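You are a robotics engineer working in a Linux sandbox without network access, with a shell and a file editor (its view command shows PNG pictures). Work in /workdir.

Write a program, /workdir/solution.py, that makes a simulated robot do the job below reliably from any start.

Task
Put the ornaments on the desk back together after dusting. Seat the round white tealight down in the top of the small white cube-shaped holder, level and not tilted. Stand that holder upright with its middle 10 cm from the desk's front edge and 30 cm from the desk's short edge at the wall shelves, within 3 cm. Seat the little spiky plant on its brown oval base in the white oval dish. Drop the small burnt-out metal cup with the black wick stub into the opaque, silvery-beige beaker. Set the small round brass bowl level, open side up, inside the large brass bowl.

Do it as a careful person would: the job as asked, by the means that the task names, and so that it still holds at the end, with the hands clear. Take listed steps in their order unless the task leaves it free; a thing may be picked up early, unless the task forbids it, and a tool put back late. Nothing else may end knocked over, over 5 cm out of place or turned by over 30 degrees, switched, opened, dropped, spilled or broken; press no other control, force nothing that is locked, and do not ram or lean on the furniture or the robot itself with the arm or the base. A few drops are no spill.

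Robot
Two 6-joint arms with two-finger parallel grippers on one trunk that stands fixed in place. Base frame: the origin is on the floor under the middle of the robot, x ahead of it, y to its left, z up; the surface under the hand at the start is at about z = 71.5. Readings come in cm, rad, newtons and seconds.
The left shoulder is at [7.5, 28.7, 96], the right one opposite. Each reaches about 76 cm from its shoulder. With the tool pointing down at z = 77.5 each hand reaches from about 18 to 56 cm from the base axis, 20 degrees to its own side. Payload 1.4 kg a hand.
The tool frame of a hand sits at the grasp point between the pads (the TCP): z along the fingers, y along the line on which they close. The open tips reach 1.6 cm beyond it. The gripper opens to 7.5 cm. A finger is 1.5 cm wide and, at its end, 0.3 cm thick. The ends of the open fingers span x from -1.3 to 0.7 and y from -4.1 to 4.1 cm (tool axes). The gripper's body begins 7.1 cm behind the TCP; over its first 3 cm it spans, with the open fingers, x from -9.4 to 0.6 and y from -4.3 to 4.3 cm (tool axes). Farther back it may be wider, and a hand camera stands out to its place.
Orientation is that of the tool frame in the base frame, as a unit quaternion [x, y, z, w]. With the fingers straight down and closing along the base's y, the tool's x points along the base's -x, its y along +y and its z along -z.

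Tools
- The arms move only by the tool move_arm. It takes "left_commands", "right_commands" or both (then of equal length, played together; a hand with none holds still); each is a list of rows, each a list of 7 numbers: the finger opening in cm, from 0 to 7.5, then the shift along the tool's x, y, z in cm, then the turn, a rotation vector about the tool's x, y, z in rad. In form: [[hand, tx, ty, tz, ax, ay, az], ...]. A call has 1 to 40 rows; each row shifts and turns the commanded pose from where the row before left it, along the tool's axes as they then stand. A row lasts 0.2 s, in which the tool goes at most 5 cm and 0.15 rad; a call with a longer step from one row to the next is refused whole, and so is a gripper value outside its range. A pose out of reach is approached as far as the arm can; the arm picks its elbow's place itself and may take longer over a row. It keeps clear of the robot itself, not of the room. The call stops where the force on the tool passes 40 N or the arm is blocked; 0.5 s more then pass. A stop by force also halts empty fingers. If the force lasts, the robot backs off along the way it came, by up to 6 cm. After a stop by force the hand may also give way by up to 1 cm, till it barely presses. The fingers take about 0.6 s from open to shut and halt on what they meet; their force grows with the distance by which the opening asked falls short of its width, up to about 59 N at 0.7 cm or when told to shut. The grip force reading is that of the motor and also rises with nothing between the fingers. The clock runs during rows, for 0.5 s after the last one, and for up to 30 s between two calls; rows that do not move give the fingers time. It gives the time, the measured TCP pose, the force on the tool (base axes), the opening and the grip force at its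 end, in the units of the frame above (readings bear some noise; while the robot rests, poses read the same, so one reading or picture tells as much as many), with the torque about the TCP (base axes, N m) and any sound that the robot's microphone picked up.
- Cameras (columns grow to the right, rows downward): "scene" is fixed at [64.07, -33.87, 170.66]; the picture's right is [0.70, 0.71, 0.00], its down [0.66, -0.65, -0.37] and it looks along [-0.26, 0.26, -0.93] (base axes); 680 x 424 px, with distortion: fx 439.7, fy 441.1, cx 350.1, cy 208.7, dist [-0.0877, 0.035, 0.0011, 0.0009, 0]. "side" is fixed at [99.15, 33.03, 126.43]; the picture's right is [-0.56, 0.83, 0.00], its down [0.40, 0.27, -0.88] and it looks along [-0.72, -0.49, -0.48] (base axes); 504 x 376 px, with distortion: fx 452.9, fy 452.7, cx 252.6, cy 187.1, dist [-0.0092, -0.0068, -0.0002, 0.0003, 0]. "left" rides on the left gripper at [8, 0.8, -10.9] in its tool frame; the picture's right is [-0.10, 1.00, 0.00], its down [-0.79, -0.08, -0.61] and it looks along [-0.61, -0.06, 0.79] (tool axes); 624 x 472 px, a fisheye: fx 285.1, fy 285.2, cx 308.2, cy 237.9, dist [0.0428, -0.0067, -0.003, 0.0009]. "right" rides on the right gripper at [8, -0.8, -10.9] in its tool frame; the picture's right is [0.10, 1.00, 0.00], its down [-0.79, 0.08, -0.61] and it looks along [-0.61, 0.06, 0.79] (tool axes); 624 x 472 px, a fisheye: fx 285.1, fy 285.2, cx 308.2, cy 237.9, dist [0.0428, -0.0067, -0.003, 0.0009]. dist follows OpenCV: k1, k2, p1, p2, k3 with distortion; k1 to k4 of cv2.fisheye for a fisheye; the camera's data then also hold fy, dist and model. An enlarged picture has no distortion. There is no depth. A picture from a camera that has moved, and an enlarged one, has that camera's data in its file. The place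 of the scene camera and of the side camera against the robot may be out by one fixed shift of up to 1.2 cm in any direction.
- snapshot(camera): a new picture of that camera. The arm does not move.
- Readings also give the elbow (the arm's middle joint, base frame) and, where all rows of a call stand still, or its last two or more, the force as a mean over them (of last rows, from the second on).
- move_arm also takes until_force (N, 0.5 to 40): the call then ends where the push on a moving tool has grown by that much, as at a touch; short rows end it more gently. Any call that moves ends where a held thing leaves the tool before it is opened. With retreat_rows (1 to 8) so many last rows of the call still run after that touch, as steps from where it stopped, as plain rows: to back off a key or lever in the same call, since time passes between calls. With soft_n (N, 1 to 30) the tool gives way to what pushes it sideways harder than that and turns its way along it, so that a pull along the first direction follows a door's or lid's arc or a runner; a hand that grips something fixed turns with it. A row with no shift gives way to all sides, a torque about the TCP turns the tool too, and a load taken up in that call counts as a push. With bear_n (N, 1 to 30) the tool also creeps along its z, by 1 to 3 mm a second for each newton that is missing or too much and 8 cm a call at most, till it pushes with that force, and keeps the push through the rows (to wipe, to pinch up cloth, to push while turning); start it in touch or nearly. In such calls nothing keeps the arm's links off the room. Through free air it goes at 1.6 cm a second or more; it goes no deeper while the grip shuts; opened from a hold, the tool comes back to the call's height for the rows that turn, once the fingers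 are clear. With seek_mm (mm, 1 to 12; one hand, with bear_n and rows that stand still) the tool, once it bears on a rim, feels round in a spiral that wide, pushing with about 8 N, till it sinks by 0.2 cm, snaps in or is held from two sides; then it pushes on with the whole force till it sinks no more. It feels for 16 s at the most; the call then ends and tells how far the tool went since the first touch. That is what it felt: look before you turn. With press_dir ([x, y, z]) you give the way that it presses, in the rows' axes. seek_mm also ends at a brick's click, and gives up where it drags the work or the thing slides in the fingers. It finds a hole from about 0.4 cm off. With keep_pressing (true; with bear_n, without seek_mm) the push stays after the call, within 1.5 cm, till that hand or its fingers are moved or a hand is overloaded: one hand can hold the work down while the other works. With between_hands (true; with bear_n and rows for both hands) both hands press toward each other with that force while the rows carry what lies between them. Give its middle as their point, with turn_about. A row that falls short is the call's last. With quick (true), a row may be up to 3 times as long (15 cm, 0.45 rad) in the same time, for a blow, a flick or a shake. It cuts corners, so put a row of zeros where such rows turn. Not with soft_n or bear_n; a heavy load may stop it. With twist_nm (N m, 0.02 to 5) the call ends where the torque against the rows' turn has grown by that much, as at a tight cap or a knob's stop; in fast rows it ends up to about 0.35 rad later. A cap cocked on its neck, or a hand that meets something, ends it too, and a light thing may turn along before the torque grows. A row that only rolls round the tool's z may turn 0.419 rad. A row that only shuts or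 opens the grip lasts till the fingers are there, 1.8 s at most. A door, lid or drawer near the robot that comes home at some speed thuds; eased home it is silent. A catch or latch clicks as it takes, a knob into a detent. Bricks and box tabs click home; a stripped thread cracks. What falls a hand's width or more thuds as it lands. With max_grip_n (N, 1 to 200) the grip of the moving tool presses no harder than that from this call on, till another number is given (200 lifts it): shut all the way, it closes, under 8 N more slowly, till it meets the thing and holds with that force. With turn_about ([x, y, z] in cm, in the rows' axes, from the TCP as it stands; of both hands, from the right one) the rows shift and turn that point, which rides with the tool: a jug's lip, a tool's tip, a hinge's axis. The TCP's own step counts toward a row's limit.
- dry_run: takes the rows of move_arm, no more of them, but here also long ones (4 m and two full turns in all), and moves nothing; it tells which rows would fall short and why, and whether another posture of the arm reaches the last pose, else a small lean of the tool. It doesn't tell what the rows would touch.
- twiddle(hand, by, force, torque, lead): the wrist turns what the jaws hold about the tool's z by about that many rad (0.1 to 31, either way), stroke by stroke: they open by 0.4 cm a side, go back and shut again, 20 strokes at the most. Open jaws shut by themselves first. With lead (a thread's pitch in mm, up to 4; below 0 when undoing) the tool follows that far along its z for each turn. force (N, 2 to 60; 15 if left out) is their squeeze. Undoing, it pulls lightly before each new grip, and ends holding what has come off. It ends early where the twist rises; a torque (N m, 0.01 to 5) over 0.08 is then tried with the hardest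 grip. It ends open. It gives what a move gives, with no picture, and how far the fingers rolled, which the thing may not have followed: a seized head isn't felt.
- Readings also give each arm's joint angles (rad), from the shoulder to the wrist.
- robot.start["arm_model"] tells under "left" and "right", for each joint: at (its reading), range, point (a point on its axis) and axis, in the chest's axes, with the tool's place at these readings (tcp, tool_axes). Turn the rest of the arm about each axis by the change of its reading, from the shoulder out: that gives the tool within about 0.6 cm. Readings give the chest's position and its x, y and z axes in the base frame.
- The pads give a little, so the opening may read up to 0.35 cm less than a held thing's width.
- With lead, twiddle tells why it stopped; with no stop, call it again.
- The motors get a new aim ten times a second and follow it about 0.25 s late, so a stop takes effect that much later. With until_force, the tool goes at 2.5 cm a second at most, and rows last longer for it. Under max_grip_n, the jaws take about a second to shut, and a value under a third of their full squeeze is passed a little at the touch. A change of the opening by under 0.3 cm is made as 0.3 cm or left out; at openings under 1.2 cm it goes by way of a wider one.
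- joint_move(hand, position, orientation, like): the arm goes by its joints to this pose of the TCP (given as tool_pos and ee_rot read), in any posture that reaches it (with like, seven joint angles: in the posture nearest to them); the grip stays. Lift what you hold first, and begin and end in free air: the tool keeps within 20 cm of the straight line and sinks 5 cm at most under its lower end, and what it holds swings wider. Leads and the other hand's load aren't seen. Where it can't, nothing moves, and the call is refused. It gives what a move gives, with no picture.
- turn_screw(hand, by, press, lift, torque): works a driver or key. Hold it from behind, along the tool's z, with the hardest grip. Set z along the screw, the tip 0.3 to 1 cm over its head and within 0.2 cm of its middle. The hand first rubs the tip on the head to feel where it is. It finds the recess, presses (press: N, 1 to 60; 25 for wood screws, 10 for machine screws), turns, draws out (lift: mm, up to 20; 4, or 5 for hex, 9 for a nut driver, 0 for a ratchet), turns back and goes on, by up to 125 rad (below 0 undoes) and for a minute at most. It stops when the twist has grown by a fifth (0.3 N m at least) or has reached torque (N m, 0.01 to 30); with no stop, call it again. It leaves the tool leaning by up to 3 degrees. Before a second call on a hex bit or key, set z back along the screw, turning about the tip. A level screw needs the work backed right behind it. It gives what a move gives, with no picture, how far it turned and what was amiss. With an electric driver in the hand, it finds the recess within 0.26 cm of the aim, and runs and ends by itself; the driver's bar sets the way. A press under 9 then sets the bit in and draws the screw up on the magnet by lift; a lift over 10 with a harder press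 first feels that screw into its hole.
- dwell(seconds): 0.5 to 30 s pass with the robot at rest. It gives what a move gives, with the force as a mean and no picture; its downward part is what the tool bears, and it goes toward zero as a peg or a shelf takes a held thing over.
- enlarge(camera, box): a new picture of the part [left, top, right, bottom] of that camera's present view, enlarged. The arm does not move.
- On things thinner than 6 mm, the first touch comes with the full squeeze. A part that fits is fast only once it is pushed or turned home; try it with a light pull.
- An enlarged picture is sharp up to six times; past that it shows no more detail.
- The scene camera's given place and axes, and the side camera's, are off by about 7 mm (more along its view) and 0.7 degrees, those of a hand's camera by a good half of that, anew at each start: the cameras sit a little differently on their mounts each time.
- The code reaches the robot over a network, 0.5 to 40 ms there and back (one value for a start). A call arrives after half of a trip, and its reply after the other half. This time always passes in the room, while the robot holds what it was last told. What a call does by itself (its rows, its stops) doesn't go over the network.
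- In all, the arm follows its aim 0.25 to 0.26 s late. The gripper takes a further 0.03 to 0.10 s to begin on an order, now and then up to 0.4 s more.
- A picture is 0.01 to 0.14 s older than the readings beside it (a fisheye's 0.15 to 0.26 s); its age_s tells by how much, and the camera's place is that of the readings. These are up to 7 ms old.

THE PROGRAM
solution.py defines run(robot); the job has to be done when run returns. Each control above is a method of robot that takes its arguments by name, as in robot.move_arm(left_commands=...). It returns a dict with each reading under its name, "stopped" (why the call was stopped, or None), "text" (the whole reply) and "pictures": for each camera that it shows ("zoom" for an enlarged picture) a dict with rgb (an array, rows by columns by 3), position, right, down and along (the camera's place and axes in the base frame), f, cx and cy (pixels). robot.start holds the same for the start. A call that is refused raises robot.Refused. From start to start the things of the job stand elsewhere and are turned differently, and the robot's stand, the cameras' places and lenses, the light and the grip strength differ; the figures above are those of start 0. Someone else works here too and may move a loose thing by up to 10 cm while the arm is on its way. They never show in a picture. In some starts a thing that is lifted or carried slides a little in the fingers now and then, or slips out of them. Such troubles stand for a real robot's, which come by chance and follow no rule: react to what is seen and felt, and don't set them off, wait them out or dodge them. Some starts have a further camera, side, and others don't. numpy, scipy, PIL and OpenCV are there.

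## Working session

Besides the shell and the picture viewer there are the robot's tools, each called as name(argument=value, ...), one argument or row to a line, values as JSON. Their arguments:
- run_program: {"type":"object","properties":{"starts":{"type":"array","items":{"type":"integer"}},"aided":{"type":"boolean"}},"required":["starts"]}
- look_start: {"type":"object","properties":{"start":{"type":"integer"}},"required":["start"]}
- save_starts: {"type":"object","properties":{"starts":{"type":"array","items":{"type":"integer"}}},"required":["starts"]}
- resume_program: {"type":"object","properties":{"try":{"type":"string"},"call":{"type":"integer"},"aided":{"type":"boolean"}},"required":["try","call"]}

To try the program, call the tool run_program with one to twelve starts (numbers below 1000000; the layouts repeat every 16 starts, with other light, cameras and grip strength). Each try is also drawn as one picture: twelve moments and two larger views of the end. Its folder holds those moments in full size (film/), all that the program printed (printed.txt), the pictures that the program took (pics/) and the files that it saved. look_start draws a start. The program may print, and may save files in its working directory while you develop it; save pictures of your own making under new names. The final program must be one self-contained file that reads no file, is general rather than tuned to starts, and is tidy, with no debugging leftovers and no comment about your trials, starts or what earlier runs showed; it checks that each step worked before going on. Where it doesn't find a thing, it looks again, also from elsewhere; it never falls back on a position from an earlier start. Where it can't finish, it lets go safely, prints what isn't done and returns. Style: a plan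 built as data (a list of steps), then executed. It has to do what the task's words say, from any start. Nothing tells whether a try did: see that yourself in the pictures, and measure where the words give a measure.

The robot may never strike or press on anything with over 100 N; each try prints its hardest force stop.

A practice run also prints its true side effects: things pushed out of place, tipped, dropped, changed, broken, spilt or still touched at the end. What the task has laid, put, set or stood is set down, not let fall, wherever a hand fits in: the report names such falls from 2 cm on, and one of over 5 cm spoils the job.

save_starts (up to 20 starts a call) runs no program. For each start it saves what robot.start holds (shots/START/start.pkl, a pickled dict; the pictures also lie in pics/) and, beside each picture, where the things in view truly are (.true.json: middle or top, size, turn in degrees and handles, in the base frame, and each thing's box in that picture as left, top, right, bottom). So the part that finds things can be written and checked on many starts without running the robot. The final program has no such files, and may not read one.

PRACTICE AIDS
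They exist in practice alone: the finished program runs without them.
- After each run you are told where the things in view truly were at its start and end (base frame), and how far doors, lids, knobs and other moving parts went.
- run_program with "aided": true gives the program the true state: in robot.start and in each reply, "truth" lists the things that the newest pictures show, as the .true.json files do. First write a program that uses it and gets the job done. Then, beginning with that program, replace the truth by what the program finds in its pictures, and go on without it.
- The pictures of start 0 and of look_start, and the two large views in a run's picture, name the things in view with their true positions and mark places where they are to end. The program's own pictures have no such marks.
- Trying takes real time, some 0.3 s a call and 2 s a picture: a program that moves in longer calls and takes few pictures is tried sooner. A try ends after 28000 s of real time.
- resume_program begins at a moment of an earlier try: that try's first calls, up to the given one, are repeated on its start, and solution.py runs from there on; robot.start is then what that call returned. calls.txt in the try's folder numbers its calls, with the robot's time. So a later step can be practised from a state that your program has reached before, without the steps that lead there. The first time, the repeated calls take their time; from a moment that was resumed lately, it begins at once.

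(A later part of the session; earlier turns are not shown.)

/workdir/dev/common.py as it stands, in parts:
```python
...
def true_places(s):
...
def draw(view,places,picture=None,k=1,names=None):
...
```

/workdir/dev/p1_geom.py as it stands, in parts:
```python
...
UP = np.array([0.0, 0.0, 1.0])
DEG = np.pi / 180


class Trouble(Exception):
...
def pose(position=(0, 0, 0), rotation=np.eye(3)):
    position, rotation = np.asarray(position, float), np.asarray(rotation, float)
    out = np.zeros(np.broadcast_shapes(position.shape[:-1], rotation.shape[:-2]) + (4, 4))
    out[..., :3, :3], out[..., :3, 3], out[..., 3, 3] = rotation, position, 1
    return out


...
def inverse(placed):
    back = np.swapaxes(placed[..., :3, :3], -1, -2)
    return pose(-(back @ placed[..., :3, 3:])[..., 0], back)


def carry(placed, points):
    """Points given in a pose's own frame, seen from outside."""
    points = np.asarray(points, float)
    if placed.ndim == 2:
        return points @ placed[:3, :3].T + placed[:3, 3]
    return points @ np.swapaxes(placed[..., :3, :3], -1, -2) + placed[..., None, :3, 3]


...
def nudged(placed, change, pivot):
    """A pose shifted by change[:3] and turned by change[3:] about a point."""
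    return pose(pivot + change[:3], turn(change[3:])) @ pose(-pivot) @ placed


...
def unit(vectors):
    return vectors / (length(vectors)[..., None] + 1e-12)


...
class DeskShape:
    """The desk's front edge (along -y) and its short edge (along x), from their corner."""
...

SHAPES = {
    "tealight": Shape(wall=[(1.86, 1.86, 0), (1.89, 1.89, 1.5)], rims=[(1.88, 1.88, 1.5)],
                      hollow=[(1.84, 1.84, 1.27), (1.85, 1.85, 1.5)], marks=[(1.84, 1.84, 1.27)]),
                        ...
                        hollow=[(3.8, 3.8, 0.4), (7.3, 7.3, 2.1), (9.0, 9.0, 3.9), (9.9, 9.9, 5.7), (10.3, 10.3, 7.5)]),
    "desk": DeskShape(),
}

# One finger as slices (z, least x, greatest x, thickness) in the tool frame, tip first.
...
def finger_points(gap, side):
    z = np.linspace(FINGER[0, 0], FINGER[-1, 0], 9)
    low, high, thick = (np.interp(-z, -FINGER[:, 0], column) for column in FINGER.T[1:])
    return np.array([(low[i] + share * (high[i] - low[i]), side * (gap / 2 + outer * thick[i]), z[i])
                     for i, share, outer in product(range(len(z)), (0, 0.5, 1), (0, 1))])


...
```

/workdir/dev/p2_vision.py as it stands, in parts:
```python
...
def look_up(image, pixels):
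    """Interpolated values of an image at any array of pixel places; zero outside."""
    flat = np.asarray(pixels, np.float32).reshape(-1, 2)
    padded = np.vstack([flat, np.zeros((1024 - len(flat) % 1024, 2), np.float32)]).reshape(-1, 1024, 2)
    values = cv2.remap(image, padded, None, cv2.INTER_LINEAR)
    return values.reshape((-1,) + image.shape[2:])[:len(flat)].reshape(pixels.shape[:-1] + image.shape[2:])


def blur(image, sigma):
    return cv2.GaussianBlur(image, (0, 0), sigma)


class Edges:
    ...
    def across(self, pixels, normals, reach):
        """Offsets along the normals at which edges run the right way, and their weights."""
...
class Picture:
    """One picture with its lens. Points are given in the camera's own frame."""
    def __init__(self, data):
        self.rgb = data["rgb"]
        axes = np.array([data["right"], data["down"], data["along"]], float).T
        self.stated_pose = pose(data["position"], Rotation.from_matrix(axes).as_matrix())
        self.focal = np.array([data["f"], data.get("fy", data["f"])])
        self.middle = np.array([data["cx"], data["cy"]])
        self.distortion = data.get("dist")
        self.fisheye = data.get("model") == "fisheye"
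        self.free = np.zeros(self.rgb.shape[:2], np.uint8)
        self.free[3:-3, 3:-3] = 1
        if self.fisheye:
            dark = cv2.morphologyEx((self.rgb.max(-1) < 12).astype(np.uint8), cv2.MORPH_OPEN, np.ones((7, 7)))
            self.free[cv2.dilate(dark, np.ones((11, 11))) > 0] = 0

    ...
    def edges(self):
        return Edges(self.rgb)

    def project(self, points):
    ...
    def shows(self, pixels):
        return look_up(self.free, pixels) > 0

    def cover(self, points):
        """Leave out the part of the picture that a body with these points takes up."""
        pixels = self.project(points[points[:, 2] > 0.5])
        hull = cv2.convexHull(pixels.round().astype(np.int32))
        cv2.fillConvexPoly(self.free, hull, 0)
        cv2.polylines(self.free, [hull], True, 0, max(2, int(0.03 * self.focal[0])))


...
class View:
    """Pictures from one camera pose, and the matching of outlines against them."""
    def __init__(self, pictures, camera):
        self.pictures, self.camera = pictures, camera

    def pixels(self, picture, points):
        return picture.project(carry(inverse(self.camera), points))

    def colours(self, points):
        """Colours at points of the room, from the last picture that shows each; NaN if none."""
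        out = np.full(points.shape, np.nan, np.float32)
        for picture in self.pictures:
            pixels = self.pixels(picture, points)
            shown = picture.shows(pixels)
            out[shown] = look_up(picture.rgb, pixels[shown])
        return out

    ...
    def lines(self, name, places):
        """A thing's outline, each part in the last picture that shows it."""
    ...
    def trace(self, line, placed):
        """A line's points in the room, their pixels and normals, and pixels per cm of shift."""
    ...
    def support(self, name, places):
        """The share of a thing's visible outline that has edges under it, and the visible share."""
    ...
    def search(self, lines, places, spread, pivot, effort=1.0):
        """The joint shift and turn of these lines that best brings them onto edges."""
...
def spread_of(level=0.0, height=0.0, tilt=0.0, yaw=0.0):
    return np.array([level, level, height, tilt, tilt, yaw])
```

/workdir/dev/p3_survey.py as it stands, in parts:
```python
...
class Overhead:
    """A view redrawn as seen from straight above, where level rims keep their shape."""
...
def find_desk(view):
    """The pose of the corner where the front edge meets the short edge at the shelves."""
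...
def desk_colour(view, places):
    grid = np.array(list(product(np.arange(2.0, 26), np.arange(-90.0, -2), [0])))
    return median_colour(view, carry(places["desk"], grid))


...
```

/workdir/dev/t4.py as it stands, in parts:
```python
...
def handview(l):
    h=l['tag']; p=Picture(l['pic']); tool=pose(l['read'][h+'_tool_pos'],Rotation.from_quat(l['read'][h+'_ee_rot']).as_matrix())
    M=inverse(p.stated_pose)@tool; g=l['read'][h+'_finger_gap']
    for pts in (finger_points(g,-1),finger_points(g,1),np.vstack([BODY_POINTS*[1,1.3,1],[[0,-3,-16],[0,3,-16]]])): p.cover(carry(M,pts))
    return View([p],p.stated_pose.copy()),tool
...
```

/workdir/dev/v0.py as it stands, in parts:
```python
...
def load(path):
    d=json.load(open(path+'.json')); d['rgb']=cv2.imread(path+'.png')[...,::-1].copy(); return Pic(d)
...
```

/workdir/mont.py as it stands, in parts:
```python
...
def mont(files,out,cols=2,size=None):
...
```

```bash
cd /workdir; cat dev/exp_base.py; cat mont.py; cat tools_truth.py; ls runs; ls runs/005_start6; cat > dev/t8.py <<'EOF'
from common import *
ims=[]
for s in (1,6,9):
    L=pickle.load(open(f'runs/005_start{s}/log.pkl','rb'))['log']
    raw=Picture(L[0]['pic']); v=View([Picture(l['pic']) for l in L[1:10]],raw.stated_pose.copy())
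    ov=Overhead(v,8); ims.append(ov.rgb[...,::-1].astype(np.uint8))
cv2.imwrite('pics/a.png',np.hstack(ims))
EOF
python dev/t8.py
```

```text
import numpy as np, cv2, pickle
from scipy.spatial.transform import Rotation as Rot
def proj(c,P):
    d=np.asarray(P,float)-c['position']
    x,y=d@c['right']/(d@c['along']),d@c['down']/(d@c['along'])
    return np.array([c['cx']+c['f']*x,c['cy']+c['f']*y])
DOWN=np.diag([-1.,1,-1])
def ori(yaw,tilt=0,lean=0):
    return Rot.from_euler('z',yaw,degrees=True).as_matrix()@Rot.from_euler('y',-tilt,degrees=True).as_matrix()@Rot.from_euler('x',lean,degrees=True).as_matrix()@DOWN
class X:
    def __init__(s,robot):
        s.robot=robot; s.r=robot.start; s.log=[]; s.gap={'left':7.5,'right':7.5}; s.truth={}
    def pose(s,h): return np.array(s.r[h+'_tool_pos']),Rot.from_quat(s.r[h+'_ee_rot']).as_matrix()
    def rows(s,h,p,R,step=3.5):
        p0,R0=s.pose(h); w=Rot.from_matrix(R0.T@R).as_rotvec(); d=np.array(p)-p0
        n=int(max(1,np.ceil(np.linalg.norm(d)/step),np.ceil(np.linalg.norm(w)/.12)))
        return [[s.gap[h],*(( R0@Rot.from_rotvec(w*i/n).as_matrix()).T@d/n),*(w/n)] for i in range(n)]
    def go(s,h,p,R,**k):
        rows=s.rows(h,p,R,k.pop('step',3.5))
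        s.r=s.robot.move_arm(**{h+'_commands':[[float(v) for v in r] for r in rows]},**k)
        q,Q=s.pose(h)
        print(h,np.round(p,2),'err',np.round(q-p,2),np.round(np.degrees(Rot.from_matrix(Q@R.T).as_rotvec()),1),s.r['stopped'],s.r[h+'_force'],s.r[h+'_joint angles'],s.r['t'])
    def grip(s,h,g,**k):
        s.gap[h]=g; s.r=s.robot.move_arm(**{h+'_commands':[[g,0,0,0,0,0,0]]},**k)
    def rec(s,tag,pic,r):
        s.log.append(dict(tag=tag,pic=pic,truth=r.get('truth'),read={k:v for k,v in s.r.items() if k not in('pictures','truth','text')}))
    def snap(s,cam,tag=''):
        r=s.robot.snapshot(camera=cam); s.rec(tag or cam,r['pictures'][cam],r); return r['pictures'][cam]
    def zoom(s,cam,u,h,tag=''):
        r=s.robot.enlarge(camera=cam,box=[int(u[0]-h),int(u[1]-h),int(u[0]+h),int(u[1]+h)]); s.rec(tag or cam+'zoom',r['pictures']['zoom'],r); return r['pictures']['zoom']
    def save(s): pickle.dump(dict(log=s.log,start=s.robot.start),open('log.pkl','wb'))
import cv2,sys,numpy as np
def mont(files,out,cols=2,size=None):
    ims=[cv2.imread(f) if isinstance(f,str) else f for f in files]
    if size is None: size=ims[0].shape[1::-1]
    res=[]
    for im in ims:
        k=min(size[0]/im.shape[1],size[1]/im.shape[0])
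        im=cv2.resize(im,None,fx=k,fy=k,interpolation=cv2.INTER_AREA if k<1 else cv2.INTER_CUBIC)
        c=np.zeros((size[1],size[0],3),np.uint8); im=im[:size[1],:size[0]]; c[:im.shape[0],:im.shape[1]]=im; res.append(c)
    while len(res)%cols: res.append(np.zeros_like(res[0]))
    cv2.imwrite(out,np.vstack([np.hstack(res[i:i+cols]) for i in range(0,len(res),cols)]))
if __name__=='__main__':
    size=None if sys.argv[3]=='-' else tuple(map(int,sys.argv[3].split('x')))
    mont(sys.argv[4:],sys.argv[1],int(sys.argv[2]),size)
import json,glob,pickle,sys
def truth(s):
    d={}
    for f in sorted(glob.glob(f'shots/{s}/pics/*.true.json')):
        for t in json.load(open(f))['things']:
            k=t['name']+('' if 'centre' in t else '.top')
            d.setdefault(k,t)
    return d
if __name__=='__main__':
  for s in range(20):
    d=truth(s); st=pickle.load(open(f'shots/{s}/start.pkl','rb'))
    print('---',s,list(st['pictures']),st['left_tool_pos'],st['right_tool_pos'],st['pictures']['scene']['position'],st['pictures']['scene']['f'],st['pictures']['scene']['rgb'].shape,st['pictures']['left']['rgb'].shape, st['chest position'])
    for k,t in sorted(d.items()):
        if k.endswith('.top') and k!='desk.top': continue
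        print('  ',k.ljust(20),t.get('centre',t.get('top')),t['size'],t['yaw'],t.get('tilt'))
002_start0
003_start0
004_start0
005_start1
005_start10
005_start11
005_start12
005_start2
005_start3
005_start4
005_start5
005_start6
005_start7
005_start8
005_start9
calls.txt
film
film.png
log.pkl
pics
printed.txt
solution.py
```

View /workdir/pics/a.png

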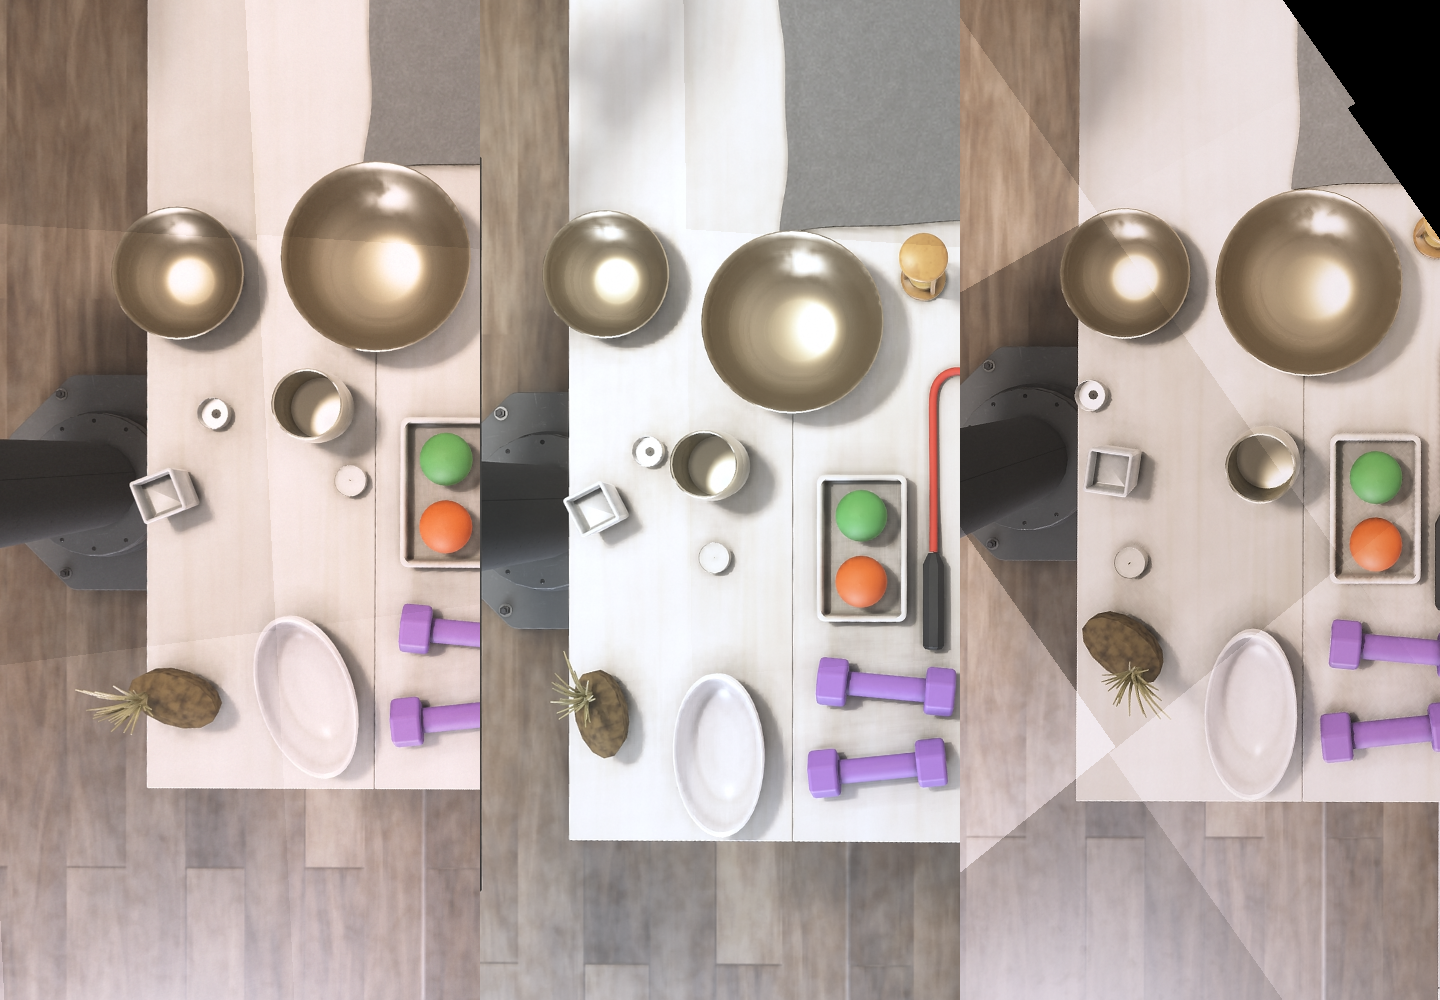

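```bash
cd /workdir; cat > dev/t9.py <<'EOF'
from common import *
from t4 import handview
ims=[]
for s in (1,3,6,9):
    L=pickle.load(open(f'runs/005_start{s}/log.pkl','rb'))['log']
    for l in [x for x in L if x['tag']=='left'][:1]+[x for x in L if x['tag']=='right'][-1:]:
        v,tool=handview(l); p=v.pictures[0]; M=inverse(p.stated_pose)@tool
        print(s,l['tag'],p.rgb.shape,p.focal,inverse(M)[:3,3],l['read'][l['tag']+'_finger_gap'])
        c=p.project(carry(M,[0,0,0.])); k=3; u0=int(c[0]-130); v0=int(c[1]-50)
        im=np.clip(255*(p.rgb[v0:v0+110,u0:u0+260,::-1]/255.)**.6,0,255).astype(np.uint8); im=cv2.resize(im,None,fx=k,fy=k,interpolation=cv2.INTER_CUBIC)
        for side in (-1,1):
            for u in p.project(carry(M,finger_points(7.5,side))): cv2.circle(im,tuple(int(t) for t in ((u-[u0,v0]+.5)*k).round()),1,(0,0,255),-1)
        ims.append(im)
mont(ims,'pics/a.png',2)
EOF
python dev/t9.py
```

```text
1 left (472, 624, 3) [285.1 285.2] [  8.05   0.9  -11.04] 7.51
1 right (472, 624, 3) [285.1 285.2] [  8.03  -0.84 -10.99] 7.51
3 left (472, 624, 3) [285.1 285.2] [  8.04   0.93 -10.9 ] 7.5
3 right (472, 624, 3) [285.1 285.2] [  8.07  -0.8  -11.04] 7.5
6 left (472, 624, 3) [285.1 285.2] [  7.91   0.67 -10.88] 7.49
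6 right (472, 624, 3) [285.1 285.2] [  7.91  -0.75 -11.  ] 7.49
9 left (472, 624, 3) [285.1 285.2] [  8.16   0.78 -10.92] 7.5
9 right (472, 624, 3) [285.1 285.2] [  7.98  -0.84 -10.99] 7.5
```

View /workdir/pics/a.png

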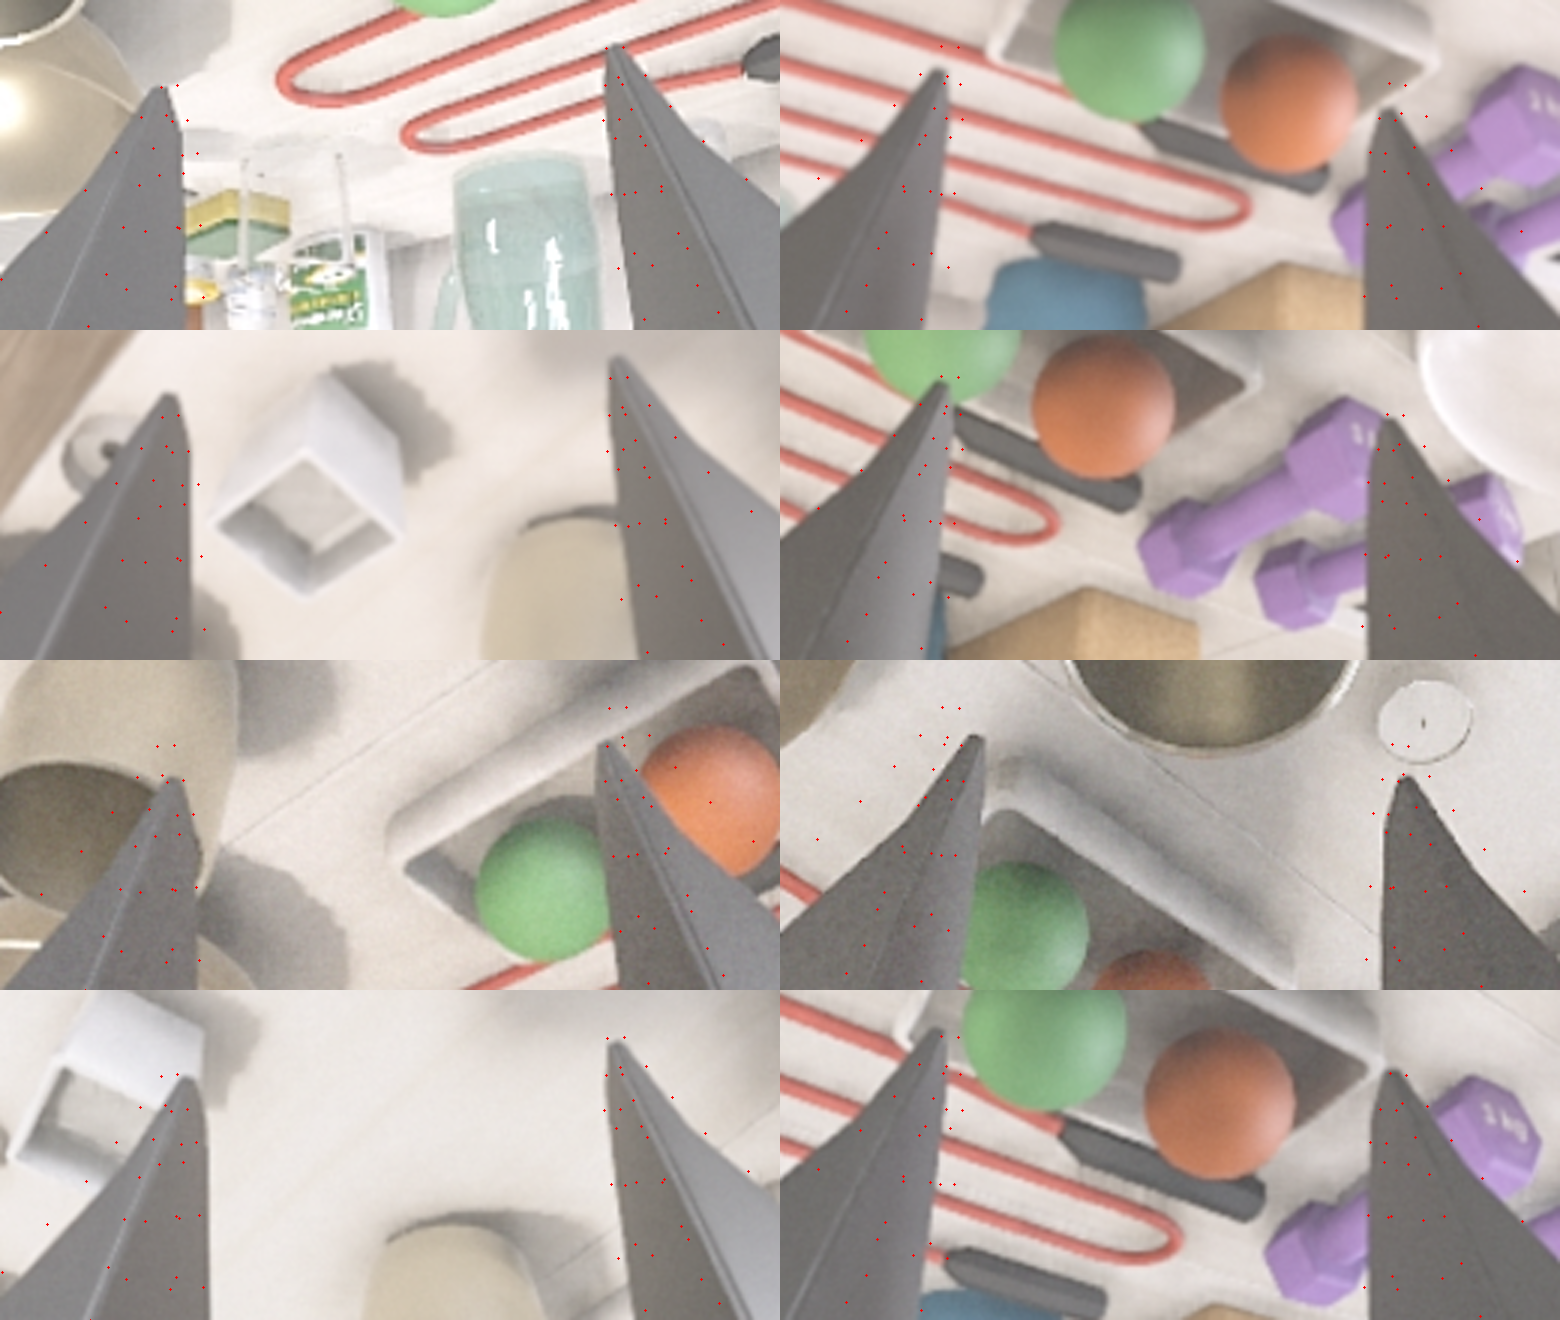

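```bash
cd /workdir; cat > dev/t10.py <<'EOF'
from common import *
import common
from scipy.optimize import least_squares
Z=np.array([1.6,0.8,0,-1,-2,-3.])
thick=np.interp(-Z,-FINGER[:,0],FINGER[:,3]); low=np.interp(-Z,-FINGER[:,0],FINGER[:,1])
def curves(thick,low,gap=7.5):
    P=[];T=[]
    for side in(-1,1):
        z=np.arange(1.5,-3,-.15); 
        a=np.c_[np.full(len(z),.7),side*(gap/2+np.interp(-z,-Z,thick)),z]
        z=np.arange(1.5,-3,-.2); c=np.c_[np.interp(-z,-Z,low),np.full(len(z),side*gap/2),z]
        b=np.c_[np.linspace(.5,low[0]+.15,6),np.full(6,side*gap/2),np.full(6,1.6)]
        d=np.c_[np.full(3,.7),side*(gap/2+np.linspace(.08,.22,3)),np.full(3,1.6)]
        for q in (a,c,b,d): P.append(q); T.append(unit(np.gradient(q,axis=0)))
    return np.vstack(P),np.vstack(T)
class FS:
    def outline(self,eye): return curves(thick,low)
SHAPES['fingers']=FS()
cams=[]
for s in range(1,13):
    L=pickle.load(open(f'runs/005_start{s}/log.pkl','rb'))['log']
    for h in('left','right'):
        ls=[l for l in L if l['tag']==h]; pics=[Picture(l['pic']) for l in ls]; l=ls[0]
        tool=pose(l['read'][h+'_tool_pos'],Rotation.from_quat(l['read'][h+'_ee_rot']).as_matrix())
        cams.append(dict(s=s,h=h,pics=pics,cam=inverse(tool)@pics[0].stated_pose))
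def fitone(c,p,start=None):
    v=View([p],c['cam'].copy()); pl={'fingers':np.eye(4) if start is None else start.copy()}; sp=spread_of(.3,.3); sp[3:]=.4*DEG
    if start is None: pl['fingers']=nudged(pl['fingers'],v.search(v.lines('fingers',pl),pl,sp,np.zeros(3),.3),np.zeros(3))
    v.fit(pl,{'fingers':sp},reaches=(4,3,2)); return pl['fingers'],v.support('fingers',pl)[0],v
for it in range(3):
    obs=[]
    for i,c in enumerate(cams):
        r=[fitone(c,p) for p in c['pics']]
        c['est']=np.array([x[0][:3,3] for x in r]); c['sup']=[round(x[1],2) for x in r]; c['pl']=r[int(np.argmax(c['sup']))][0]
        for (pl,su,v) in r:
            ln=v.lines('fingers',{'fingers':pl})[0]; _,px,nr,_=v.trace(ln,pl); o,w=ln.picture.edges.across(px,nr,3); j=w.argmax(1); k=np.arange(len(j))
            assert len(px)==len(curves(thick,low)[0])
            obs.append((i,px+nr*o[k,j][:,None],nr,w[k,j]))
    def res(x):
        P,_=curves(x[:6],x[6:12]); out=[(x[0]-.3)/.01,(x[6]+.8)/.02]; out=[np.array(out)]; pj=[]
        for i,c in enumerate(cams):
            ch=x[12+6*i:18+6*i]; cam=nudged(c['cam'],ch,c['cam'][:3,3]); pj.append(c['pics'][0].project(carry(inverse(cam),P))); out.append(ch/np.r_[[.3]*3,[.4*DEG]*3]*2)
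        for i,q,nr,w in obs: out.append(((pj[i]-q)*nr).sum(1)*w)
        return np.concatenate(out)
    x0=np.r_[thick,low,np.concatenate([np.r_[-c['pl'][:3,3],0,0,0] for c in cams])]
    x=least_squares(res,x0,loss='soft_l1',max_nfev=12).x; thick,low=x[:6],x[6:12]; print(thick,low,np.median(abs(res(x))),x[12:].reshape(-1,6).mean(0),x[12:].reshape(-1,6).std(0))
for c in cams: print(c['s'],c['h'],np.median(c['est'],0),c['est'].std(0),c['sup'],c['cam'][:3,3]-np.median(c['est'],0))
EOF
python dev/t10.py
```

```text
[0.22 0.37 0.48 0.68 1.1  1.51] [-0.68 -1.31 -1.85 -2.49 -2.84 -5.61] 0.14935519086535137 [-0.04  0.04  0.12 -0.    0.    0.  ] [0.32 0.26 0.41 0.   0.01 0.  ]
[0.25 0.4  0.54 0.71 1.11 1.54] [-0.48 -1.18 -1.85 -2.46 -3.08 -3.32] 0.11451068278116744 [ 0.01  0.04  0.04 -0.    0.   -0.  ] [0.34 0.28 0.47 0.   0.   0.  ]
[0.26 0.4  0.55 0.72 1.12 1.54] [-0.45 -1.15 -1.83 -2.44 -3.09 -3.65] 0.11855502210689603 [ 0.02  0.04  0.02 -0.    0.   -0.  ] [0.34 0.28 0.48 0.   0.   0.  ]
1 left [ 0.19 -0.06 -0.28] [0.01 0.01 0.  ] [np.float64(0.89), np.float64(0.93), np.float64(0.96), np.float64(0.91)] [  7.86   0.96 -10.76]
1 right [-0.25 -0.13 -0.29] [0.01 0.   0.01] [np.float64(0.95), np.float64(0.91), np.float64(0.87)] [  8.3   -0.71 -10.7 ]
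2 left [-0.19 -0.4  -0.1 ] [0.01 0.01 0.  ] [np.float64(0.92), np.float64(0.84), np.float64(0.92), np.float64(0.78)] [  8.33   1.09 -10.83]
2 right [-0.43 -0.39  0.42] [0.01 0.01 0.01] [np.float64(0.95), np.float64(0.91), np.float64(0.84)] [  8.33  -0.43 -11.42]
3 left [0.33 0.01 0.2 ] [0.   0.02 0.01] [np.float64(0.87), np.float64(0.86), np.float64(0.93), np.float64(0.87)] [  7.71   0.92 -11.1 ]
3 right [ 0.07 -0.17 -0.08] [0.01 0.01 0.01] [np.float64(0.97), np.float64(0.96), np.float64(0.88)] [  8.05  -0.66 -10.9 ]
4 left [-0.18  0.46  0.68] [0.01 0.01 0.01] [np.float64(0.86), np.float64(0.89), np.float64(0.92), np.float64(0.81)] [  8.19   0.47 -11.56]
4 right [ 0.44 -0.45 -0.19] [0.   0.01 0.  ] [np.float64(0.96), np.float64(0.9), np.float64(0.77)] [  7.63  -0.31 -10.75]
5 left [0.44 0.01 0.44] [0.01 0.01 0.01] [np.float64(0.75), np.float64(0.9), np.float64(0.89), np.float64(0.88)] [  7.79   0.61 -11.21]
5 right [ 0.51 -0.61 -1.08] [0.35 0.21 0.68] [np.float64(0.94), np.float64(0.48), np.float64(0.87)] [ 7.38 -0.15 -9.94]
6 left [-0.8  -0.11  0.24] [0.02 0.01 0.02] [np.float64(0.73), np.float64(0.8), np.float64(0.95), np.float64(0.86)] [  8.71   0.79 -11.13]
6 right [-0.61  0.41  0.23] [0.   0.01 0.  ] [np.float64(0.93), np.float64(0.91), np.float64(0.85)] [  8.62  -1.13 -11.2 ]
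7 left [-0.12  0.42  0.73] [0.01 0.01 0.01] [np.float64(0.81), np.float64(0.93), np.float64(0.85), np.float64(0.88)] [  8.17   0.53 -11.6 ]
7 right [-0.1   0.34  0.05] [0.01 0.01 0.01] [np.float64(0.96), np.float64(0.94), np.float64(0.83)] [  8.2   -1.19 -11.05]
8 left [-0.1  -0.1   0.23] [0.01 0.   0.01] [np.float64(0.83), np.float64(0.89), np.float64(0.95), np.float64(0.73)] [  8.21   1.01 -11.12]
8 right [ 0.1  -0.46 -0.42] [0.   0.01 0.01] [np.float64(0.94), np.float64(0.83), np.float64(0.76)] [  7.96  -0.44 -10.55]
9 left [-0.37  0.12  0.52] [0.01 0.01 0.01] [np.float64(0.92), np.float64(0.9), np.float64(0.94), np.float64(0.89)] [  8.54   0.65 -11.43]
9 right [ 0.24 -0.22 -0.19] [0.   0.   0.01] [np.float64(0.94), np.float64(0.93), np.float64(0.85)] [  7.75  -0.66 -10.8 ]
10 left [-0.13  0.17  0.12] [0.01 0.01 0.01] [np.float64(0.95), np.float64(0.85), np.float64(0.96), np.float64(0.74)] [  8.    0.7 -11. ]
10 right [-0.27 -0.01 -0.05] [0.01 0.   0.02] [np.float64(0.95), np.float64(0.8), np.float64(0.85)] [  8.37  -0.7  -10.93]
11 left [-0.25 -0.06 -0.2 ] [0.   0.02 0.01] [np.float64(0.86), np.float64(0.83), np.float64(0.91)] [  8.13   0.95 -10.68]
11 right [ 0.26  0.15 -0.81] [0.01 0.02 0.01] [np.float64(0.87), np.float64(0.9), np.float64(0.89)] [  7.83  -0.89 -10.19]
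12 left [ 0.27 -0.1   0.3 ] [0.01 0.   0.01] [np.float64(0.91), np.float64(0.88), np.float64(0.91), np.float64(0.87)] [  7.88   0.91 -11.19]
12 right [ 0.44 -0.33 -1.07] [0.01 0.   0.01] [np.float64(0.96), np.float64(0.93), np.float64(0.8)] [ 7.54 -0.57 -9.94]
```

```bash
cd /workdir; cat >> dev/t10.py <<'EOF'
ims=[]
for c in cams:
    if (c['s'],c['h']) in [(5,'right'),(12,'right'),(7,'left'),(6,'left')]:
        pl,su,v=fitone(c,c['pics'][0]); im=draw(v,{'fingers':pl},k=2); ims.append(im[2*180:2*420,2*110:2*500])
mont(ims,'pics/a.png',2)
EOF
sed -i 's/^for c in cams: print.*//' dev/t10.py; python dev/t10.py
```

```text
[0.22 0.37 0.48 0.68 1.1  1.51] [-0.68 -1.31 -1.85 -2.49 -2.84 -5.61] 0.14935519086535137 [-0.04  0.04  0.12 -0.    0.    0.  ] [0.32 0.26 0.41 0.   0.01 0.  ]
[0.25 0.4  0.54 0.71 1.11 1.54] [-0.48 -1.18 -1.85 -2.46 -3.08 -3.32] 0.11451068278116744 [ 0.01  0.04  0.04 -0.    0.   -0.  ] [0.34 0.28 0.47 0.   0.   0.  ]
[0.26 0.4  0.55 0.72 1.12 1.54] [-0.45 -1.15 -1.83 -2.44 -3.09 -3.65] 0.11855502210689603 [ 0.02  0.04  0.02 -0.    0.   -0.  ] [0.34 0.28 0.48 0.   0.   0.  ]
```

View /workdir/pics/a.png

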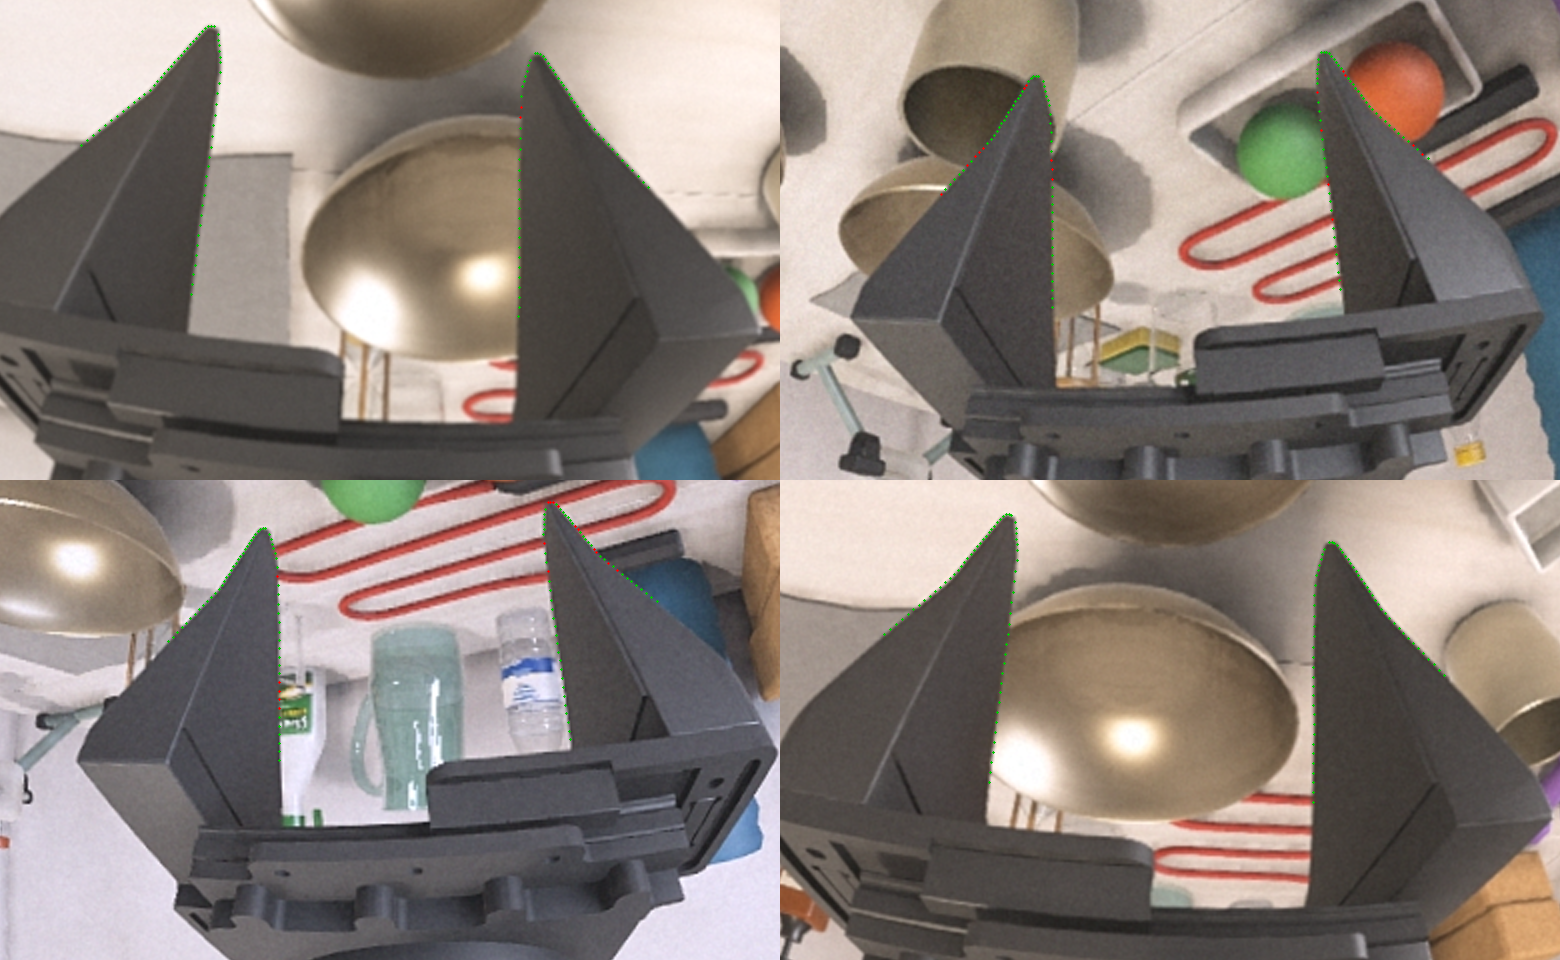

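```bash
cd /workdir; python - <<'EOF'
import pickle,json
st=pickle.load(open('shots/0/start.pkl','rb'))
for h in('left','right'):
    m=st['arm_model'][h]
    print(h,type(m), m.keys() if isinstance(m,dict) else '')
    print(json.dumps(m))
print([k for k in st])
for s in range(20):
    st=pickle.load(open(f'shots/{s}/start.pkl','rb')); p=st['pictures']['scene']
    print(s,p['position'],round(p['f']),p['rgb'].shape,list(st['pictures']),st['chest position'],st['left_tool_pos'],st['right_tool_pos'])
EOF
```

```text
left <class 'dict'> dict_keys(['at', 'range', 'point', 'axis', 'slides', 'tcp', 'tool_axes'])
{"at": [0.72501, 0.21049, 0.0, 1.50587, 1.42087, 1.57603, 0.72588], "range": [[-2.58309, 3.01942], [-1.53589, 2.05949], [0.0, 0.0], [0.03491, 3.05433], [-1.53589, 1.53589], [0.03491, 3.10669], [-2.05949, 2.05949]], "point": [[6.0, 30.0, -4.09], [7.5, 28.67, 0.0], [7.5, 28.67, 0.0], [11.62, 25.01, 25.82], [30.42, 8.36, 28.2], [33.4, 5.72, 20.82], [30.47, 8.34, 17.27]], "axis": [[0.0, 0.0, -1.0], [0.6632, 0.7484, 0.0], [0.0, 0.0, 0.0], [0.6632, 0.7484, 0.0], [0.6632, 0.7484, 0.0], [0.7484, -0.6632, 0.0044], [-0.0068, -0.001, 1.0]], "slides": [false, false, false, false, false, false, false], "tcp": [26.16, 8.35, 4.14], "tool_axes": [[-1.0, -0.0007, -0.0068], [-0.0007, 1.0, 0.001], [0.0068, 0.001, -1.0]]}
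right <class 'dict'> dict_keys(['at', 'range', 'point', 'axis', 'slides', 'tcp', 'tool_axes'])
{"at": [0.43092, 0.10123, 0.0, 1.50919, 1.52734, 1.56364, 0.4311], "range": [[-2.58309, 3.01942], [-1.53589, 2.05949], [0.0, 0.0], [0.03491, 3.05433], [-1.53589, 1.53589], [0.03491, 3.10669], [-2.05949, 2.05949]], "point": [[6.0, -30.0, -4.09], [7.82, -29.16, 0.0], [7.82, -29.16, 0.0], [10.24, -28.05, 26.26], [32.7, -17.72, 31.29], [36.32, -16.06, 23.9], [32.73, -17.68, 20.36]], "axis": [[0.0, 0.0, 1.0], [-0.4178, 0.9086, 0.0], [0.0, 0.0, 0.0], [-0.4178, 0.9086, 0.0], [-0.4178, 0.9086, 0.0], [-0.9085, -0.4178, -0.0039], [0.0005, 0.0081, -1.0]], "slides": [false, false, false, false, false, false, false], "tcp": [28.34, -17.57, 7.26], "tool_axes": [[-1.0, 0.0002, -0.0005], [0.0002, 1.0, 0.0081], [0.0005, 0.0081, -1.0]]}
['stopped', 'text', 't', 'left_tool_pos', 'left_ee_rot', 'left_force', 'left_wrist_torque', 'left_finger_gap', 'left_finger_force', 'left_joint angles', 'left_elbow', 'right_tool_pos', 'right_ee_rot', 'right_force', 'right_wrist_torque', 'right_finger_gap', 'right_finger_force', 'right_joint angles', 'right_elbow', 'chest position', 'chest axes', 'pictures', 'arm_model']
0 [ 64.07 -33.87 170.66] 440 (424, 680, 3) ['scene', 'right', 'left', 'side'] [-0.01, -0.01, 96.0] [26.16, 8.36, 100.16] [28.34, -17.59, 103.26]
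1 [ 74.08  -7.57 169.8 ] 456 (424, 680, 3) ['scene', 'right', 'left', 'side'] [-0.01, -0.01, 96.01] [25.99, 8.86, 100.17] [28.22, -17.81, 100.13]
2 [ 47.16   3.58 177.8 ] 535 (424, 680, 3) ['scene', 'right', 'left', 'side'] [0.01, 0.0, 95.99] [26.02, 8.44, 102.23] [29.14, -16.04, 100.11]
3 [ 51.7   11.49 171.6 ] 446 (424, 680, 3) ['scene', 'right', 'left', 'side'] [0.0, 0.01, 96.0] [30.26, 13.81, 100.17] [25.43, -9.55, 103.03]
4 [ 44.64  11.07 173.23] 431 (424, 680, 3) ['scene', 'right', 'left', 'side'] [0.01, -0.02, 95.99] [27.72, 18.87, 103.3] [26.44, -6.87, 100.13]
5 [ 55.22   7.06 170.37] 521 (424, 680, 3) ['scene', 'right', 'left', 'side'] [0.01, 0.0, 96.0] [29.62, 15.15, 100.09] [30.77, -13.29, 100.19]
6 [ 68.11  -3.59 203.44] 535 (424, 680, 3) ['scene', 'right', 'left', 'side'] [0.0, -0.02, 96.0] [30.54, 13.62, 100.14] [29.82, -14.92, 100.18]
7 [ 73.23 -17.48 208.22] 535 (424, 680, 3) ['scene', 'right', 'left', 'side'] [-0.03, -0.01, 96.02] [30.46, 13.82, 100.11] [25.94, -8.82, 100.18]
8 [ 47.75 -19.9  170.76] 397 (424, 680, 3) ['scene', 'right', 'left', 'side'] [0.01, -0.02, 95.99] [28.38, 17.34, 100.11] [26.57, -5.58, 100.16]
9 [ 61.76 -20.64 169.81] 408 (424, 680, 3) ['scene', 'right', 'left', 'side'] [0.01, 0.02, 95.97] [26.49, 6.93, 100.17] [28.43, -17.49, 100.15]
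10 [ 63.59  15.46 169.31] 437 (424, 680, 3) ['scene', 'right', 'left', 'side'] [-0.01, 0.01, 95.99] [31.26, 11.91, 100.22] [30.19, -15.13, 100.43]
11 [ 45.15  15.32 180.97] 499 (424, 680, 3) ['scene', 'right', 'left', 'side'] [-0.0, 0.02, 96.02] [26.02, 46.21, 99.91] [29.75, -14.53, 100.12]
12 [ 51.88  21.15 215.5 ] 535 (424, 680, 3) ['scene', 'right', 'left', 'side'] [0.0, 0.0, 96.01] [27.66, 44.39, 99.96] [29.25, -15.8, 100.11]
13 [ 70.3   -7.38 173.81] 494 (424, 680, 3) ['scene', 'right', 'left', 'side'] [-0.02, 0.01, 95.99] [29.53, 15.61, 100.16] [30.91, -12.32, 100.15]
14 [ 39.4   -5.77 175.18] 331 (424, 680, 3) ['scene', 'right', 'left', 'side'] [0.02, 0.01, 96.01] [25.43, 10.05, 102.57] [30.53, -13.21, 100.14]
15 [ 69.48  -7.55 171.28] 448 (424, 680, 3) ['scene', 'right', 'left', 'side'] [0.0, -0.01, 95.99] [29.51, 15.35, 100.21] [30.43, -13.28, 100.18]
16 [ 74.7   -1.31 177.69] 535 (424, 680, 3) ['scene', 'right', 'left', 'side'] [0.01, 0.0, 96.01] [28.52, 42.94, 99.97] [29.37, -15.71, 100.14]
17 [ 56.15   8.36 174.52] 524 (424, 680, 3) ['scene', 'right', 'left', 'side'] [-0.01, -0.0, 96.0] [25.54, 9.34, 100.17] [29.17, -16.33, 100.15]
18 [ 51.31   4.12 177.08] 535 (424, 680, 3) ['scene', 'right', 'left', 'side'] [-0.01, -0.0, 96.0] [31.06, 12.15, 100.2] [30.13, -15.07, 100.45]
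19 [ 61.24   5.74 169.77] 478 (424, 680, 3) ['scene', 'right', 'left', 'side'] [-0.01, -0.0, 96.0] [29.96, 14.43, 100.17] [30.18, -13.9, 100.12]
```

```bash
cd /workdir; python - <<'EOF'
import re
p=open('dev/p1_geom.py').read()
p=p.replace('''SHAPES = {
    "tealight"''','''class FingersShape:
    """The edges of the wide open fingers that their own camera sees, in the tool frame."""
    SLICES = np.array([(-3.0, -3.65, 1.54), (-2.0, -3.09, 1.12), (-1.0, -2.44, 0.72),
                       (0.0, -1.83, 0.55), (0.8, -1.15, 0.4), (1.6, -0.45, 0.26)])

    def outline(self, eye):
        z = np.arange(-2.9, 1.55, 0.2)
        low, thick = (np.interp(z, self.SLICES[:, 0], column) for column in self.SLICES.T[1:])
        pad, share = np.full(len(z), WIDE_OPEN / 2), np.linspace(0.2, 0.8, 4)[:, None]
        corner = np.array([0.7, WIDE_OPEN / 2, 1.6])
        edges = [np.c_[np.full(len(z), 0.7), pad + thick, z], np.c_[low, pad, z],
                 corner + share * [-1.15, 0, 0], corner + share * [0, 0.3, 0]]
        edges += [edge * [1, -1, 1] for edge in edges]
        return np.vstack(edges), np.vstack([unit(np.gradient(edge, axis=0)) for edge in edges])


SHAPES = {
    "tealight"''').replace('''    "desk": DeskShape(),
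''','''    "desk": DeskShape(),
    "fingers": FingersShape(),
''').replace('''DEG = np.pi / 180
''','''DEG = np.pi / 180
WIDE_OPEN = 7.5
''')
open('dev/p1_geom.py','w').write(p)
p=open('dev/p2_vision.py').read()
p=p.replace('''        self.free = np.zeros(self.rgb.shape[:2], np.uint8)
''','''        self.gain = np.ones(3, np.float32)
        self.free = np.zeros(self.rgb.shape[:2], np.uint8)
''').replace('''    def cover(self, points):''','''    def match_exposure(self, whole):
        """Give an enlarged picture the brightness of the whole picture that it is a part of."""
        rows, columns = np.mgrid[4:self.rgb.shape[0] - 4:6, 4:self.rgb.shape[1] - 4:6]
        pixels = np.c_[columns.ravel(), rows.ravel()]
        there = whole.project(np.c_[(pixels - self.middle) / self.focal, np.ones(len(pixels))])
        own, other = look_up(self.rgb, pixels) + 1.0, look_up(whole.rgb, there) + 1.0
        fair = whole.shows(there) & (np.maximum(own, other).max(1) < 250) & (other.min(1) > 40)
        if fair.sum() > 50:
            self.gain = np.median(other[fair] / own[fair], 0).astype(np.float32)

    def cover(self, points):''').replace('''out[shown] = look_up(picture.rgb, pixels[shown])''','''out[shown] = look_up(picture.rgb, pixels[shown]) * picture.gain''')
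p=p.replace('''        self.pictures, self.camera = pictures, camera
''','''        self.pictures, self.camera = pictures, camera

    def add(self, enlarged):
        enlarged.match_exposure(self.pictures[0])
        self.pictures.append(enlarged)
''')
open('dev/p2_vision.py','w').write(p)
EOF
cat > dev/t8.py <<'EOF'
from common import *
ims=[]
for s in range(1,13):
    L=pickle.load(open(f'runs/005_start{s}/log.pkl','rb'))['log']; T=true_places(s)
    raw=Picture(L[0]['pic']); v=View([raw],raw.stated_pose.copy())
    for l in L[1:10]: v.add(Picture(l['pic']))
    d=find_desk(View([raw],v.camera)); desk=desk_colour(v,{'desk':d})
    x,y=T['plant'][:2,3]
    ov=Overhead(v,8,(x-15,x+15,y-12,y+12)); c=blur(ov.rgb,1.5)/desk; br=c.mean(-1); wa=1-c[...,2]/(c[...,0]+1e-3); gr=c[...,1]/(c[...,0]+1e-3)
    m=np.dstack([(br<.6)*255,(wa>.3)*255,((gr>.92)&(c[...,2]/c[...,1]<.85))*255])
    ims.append(np.hstack([np.clip(ov.rgb[...,::-1],0,255),m]).astype(np.uint8))
mont(ims,'pics/a.png',3)
EOF
python dev/t8.py
```

```text
(no output)
```

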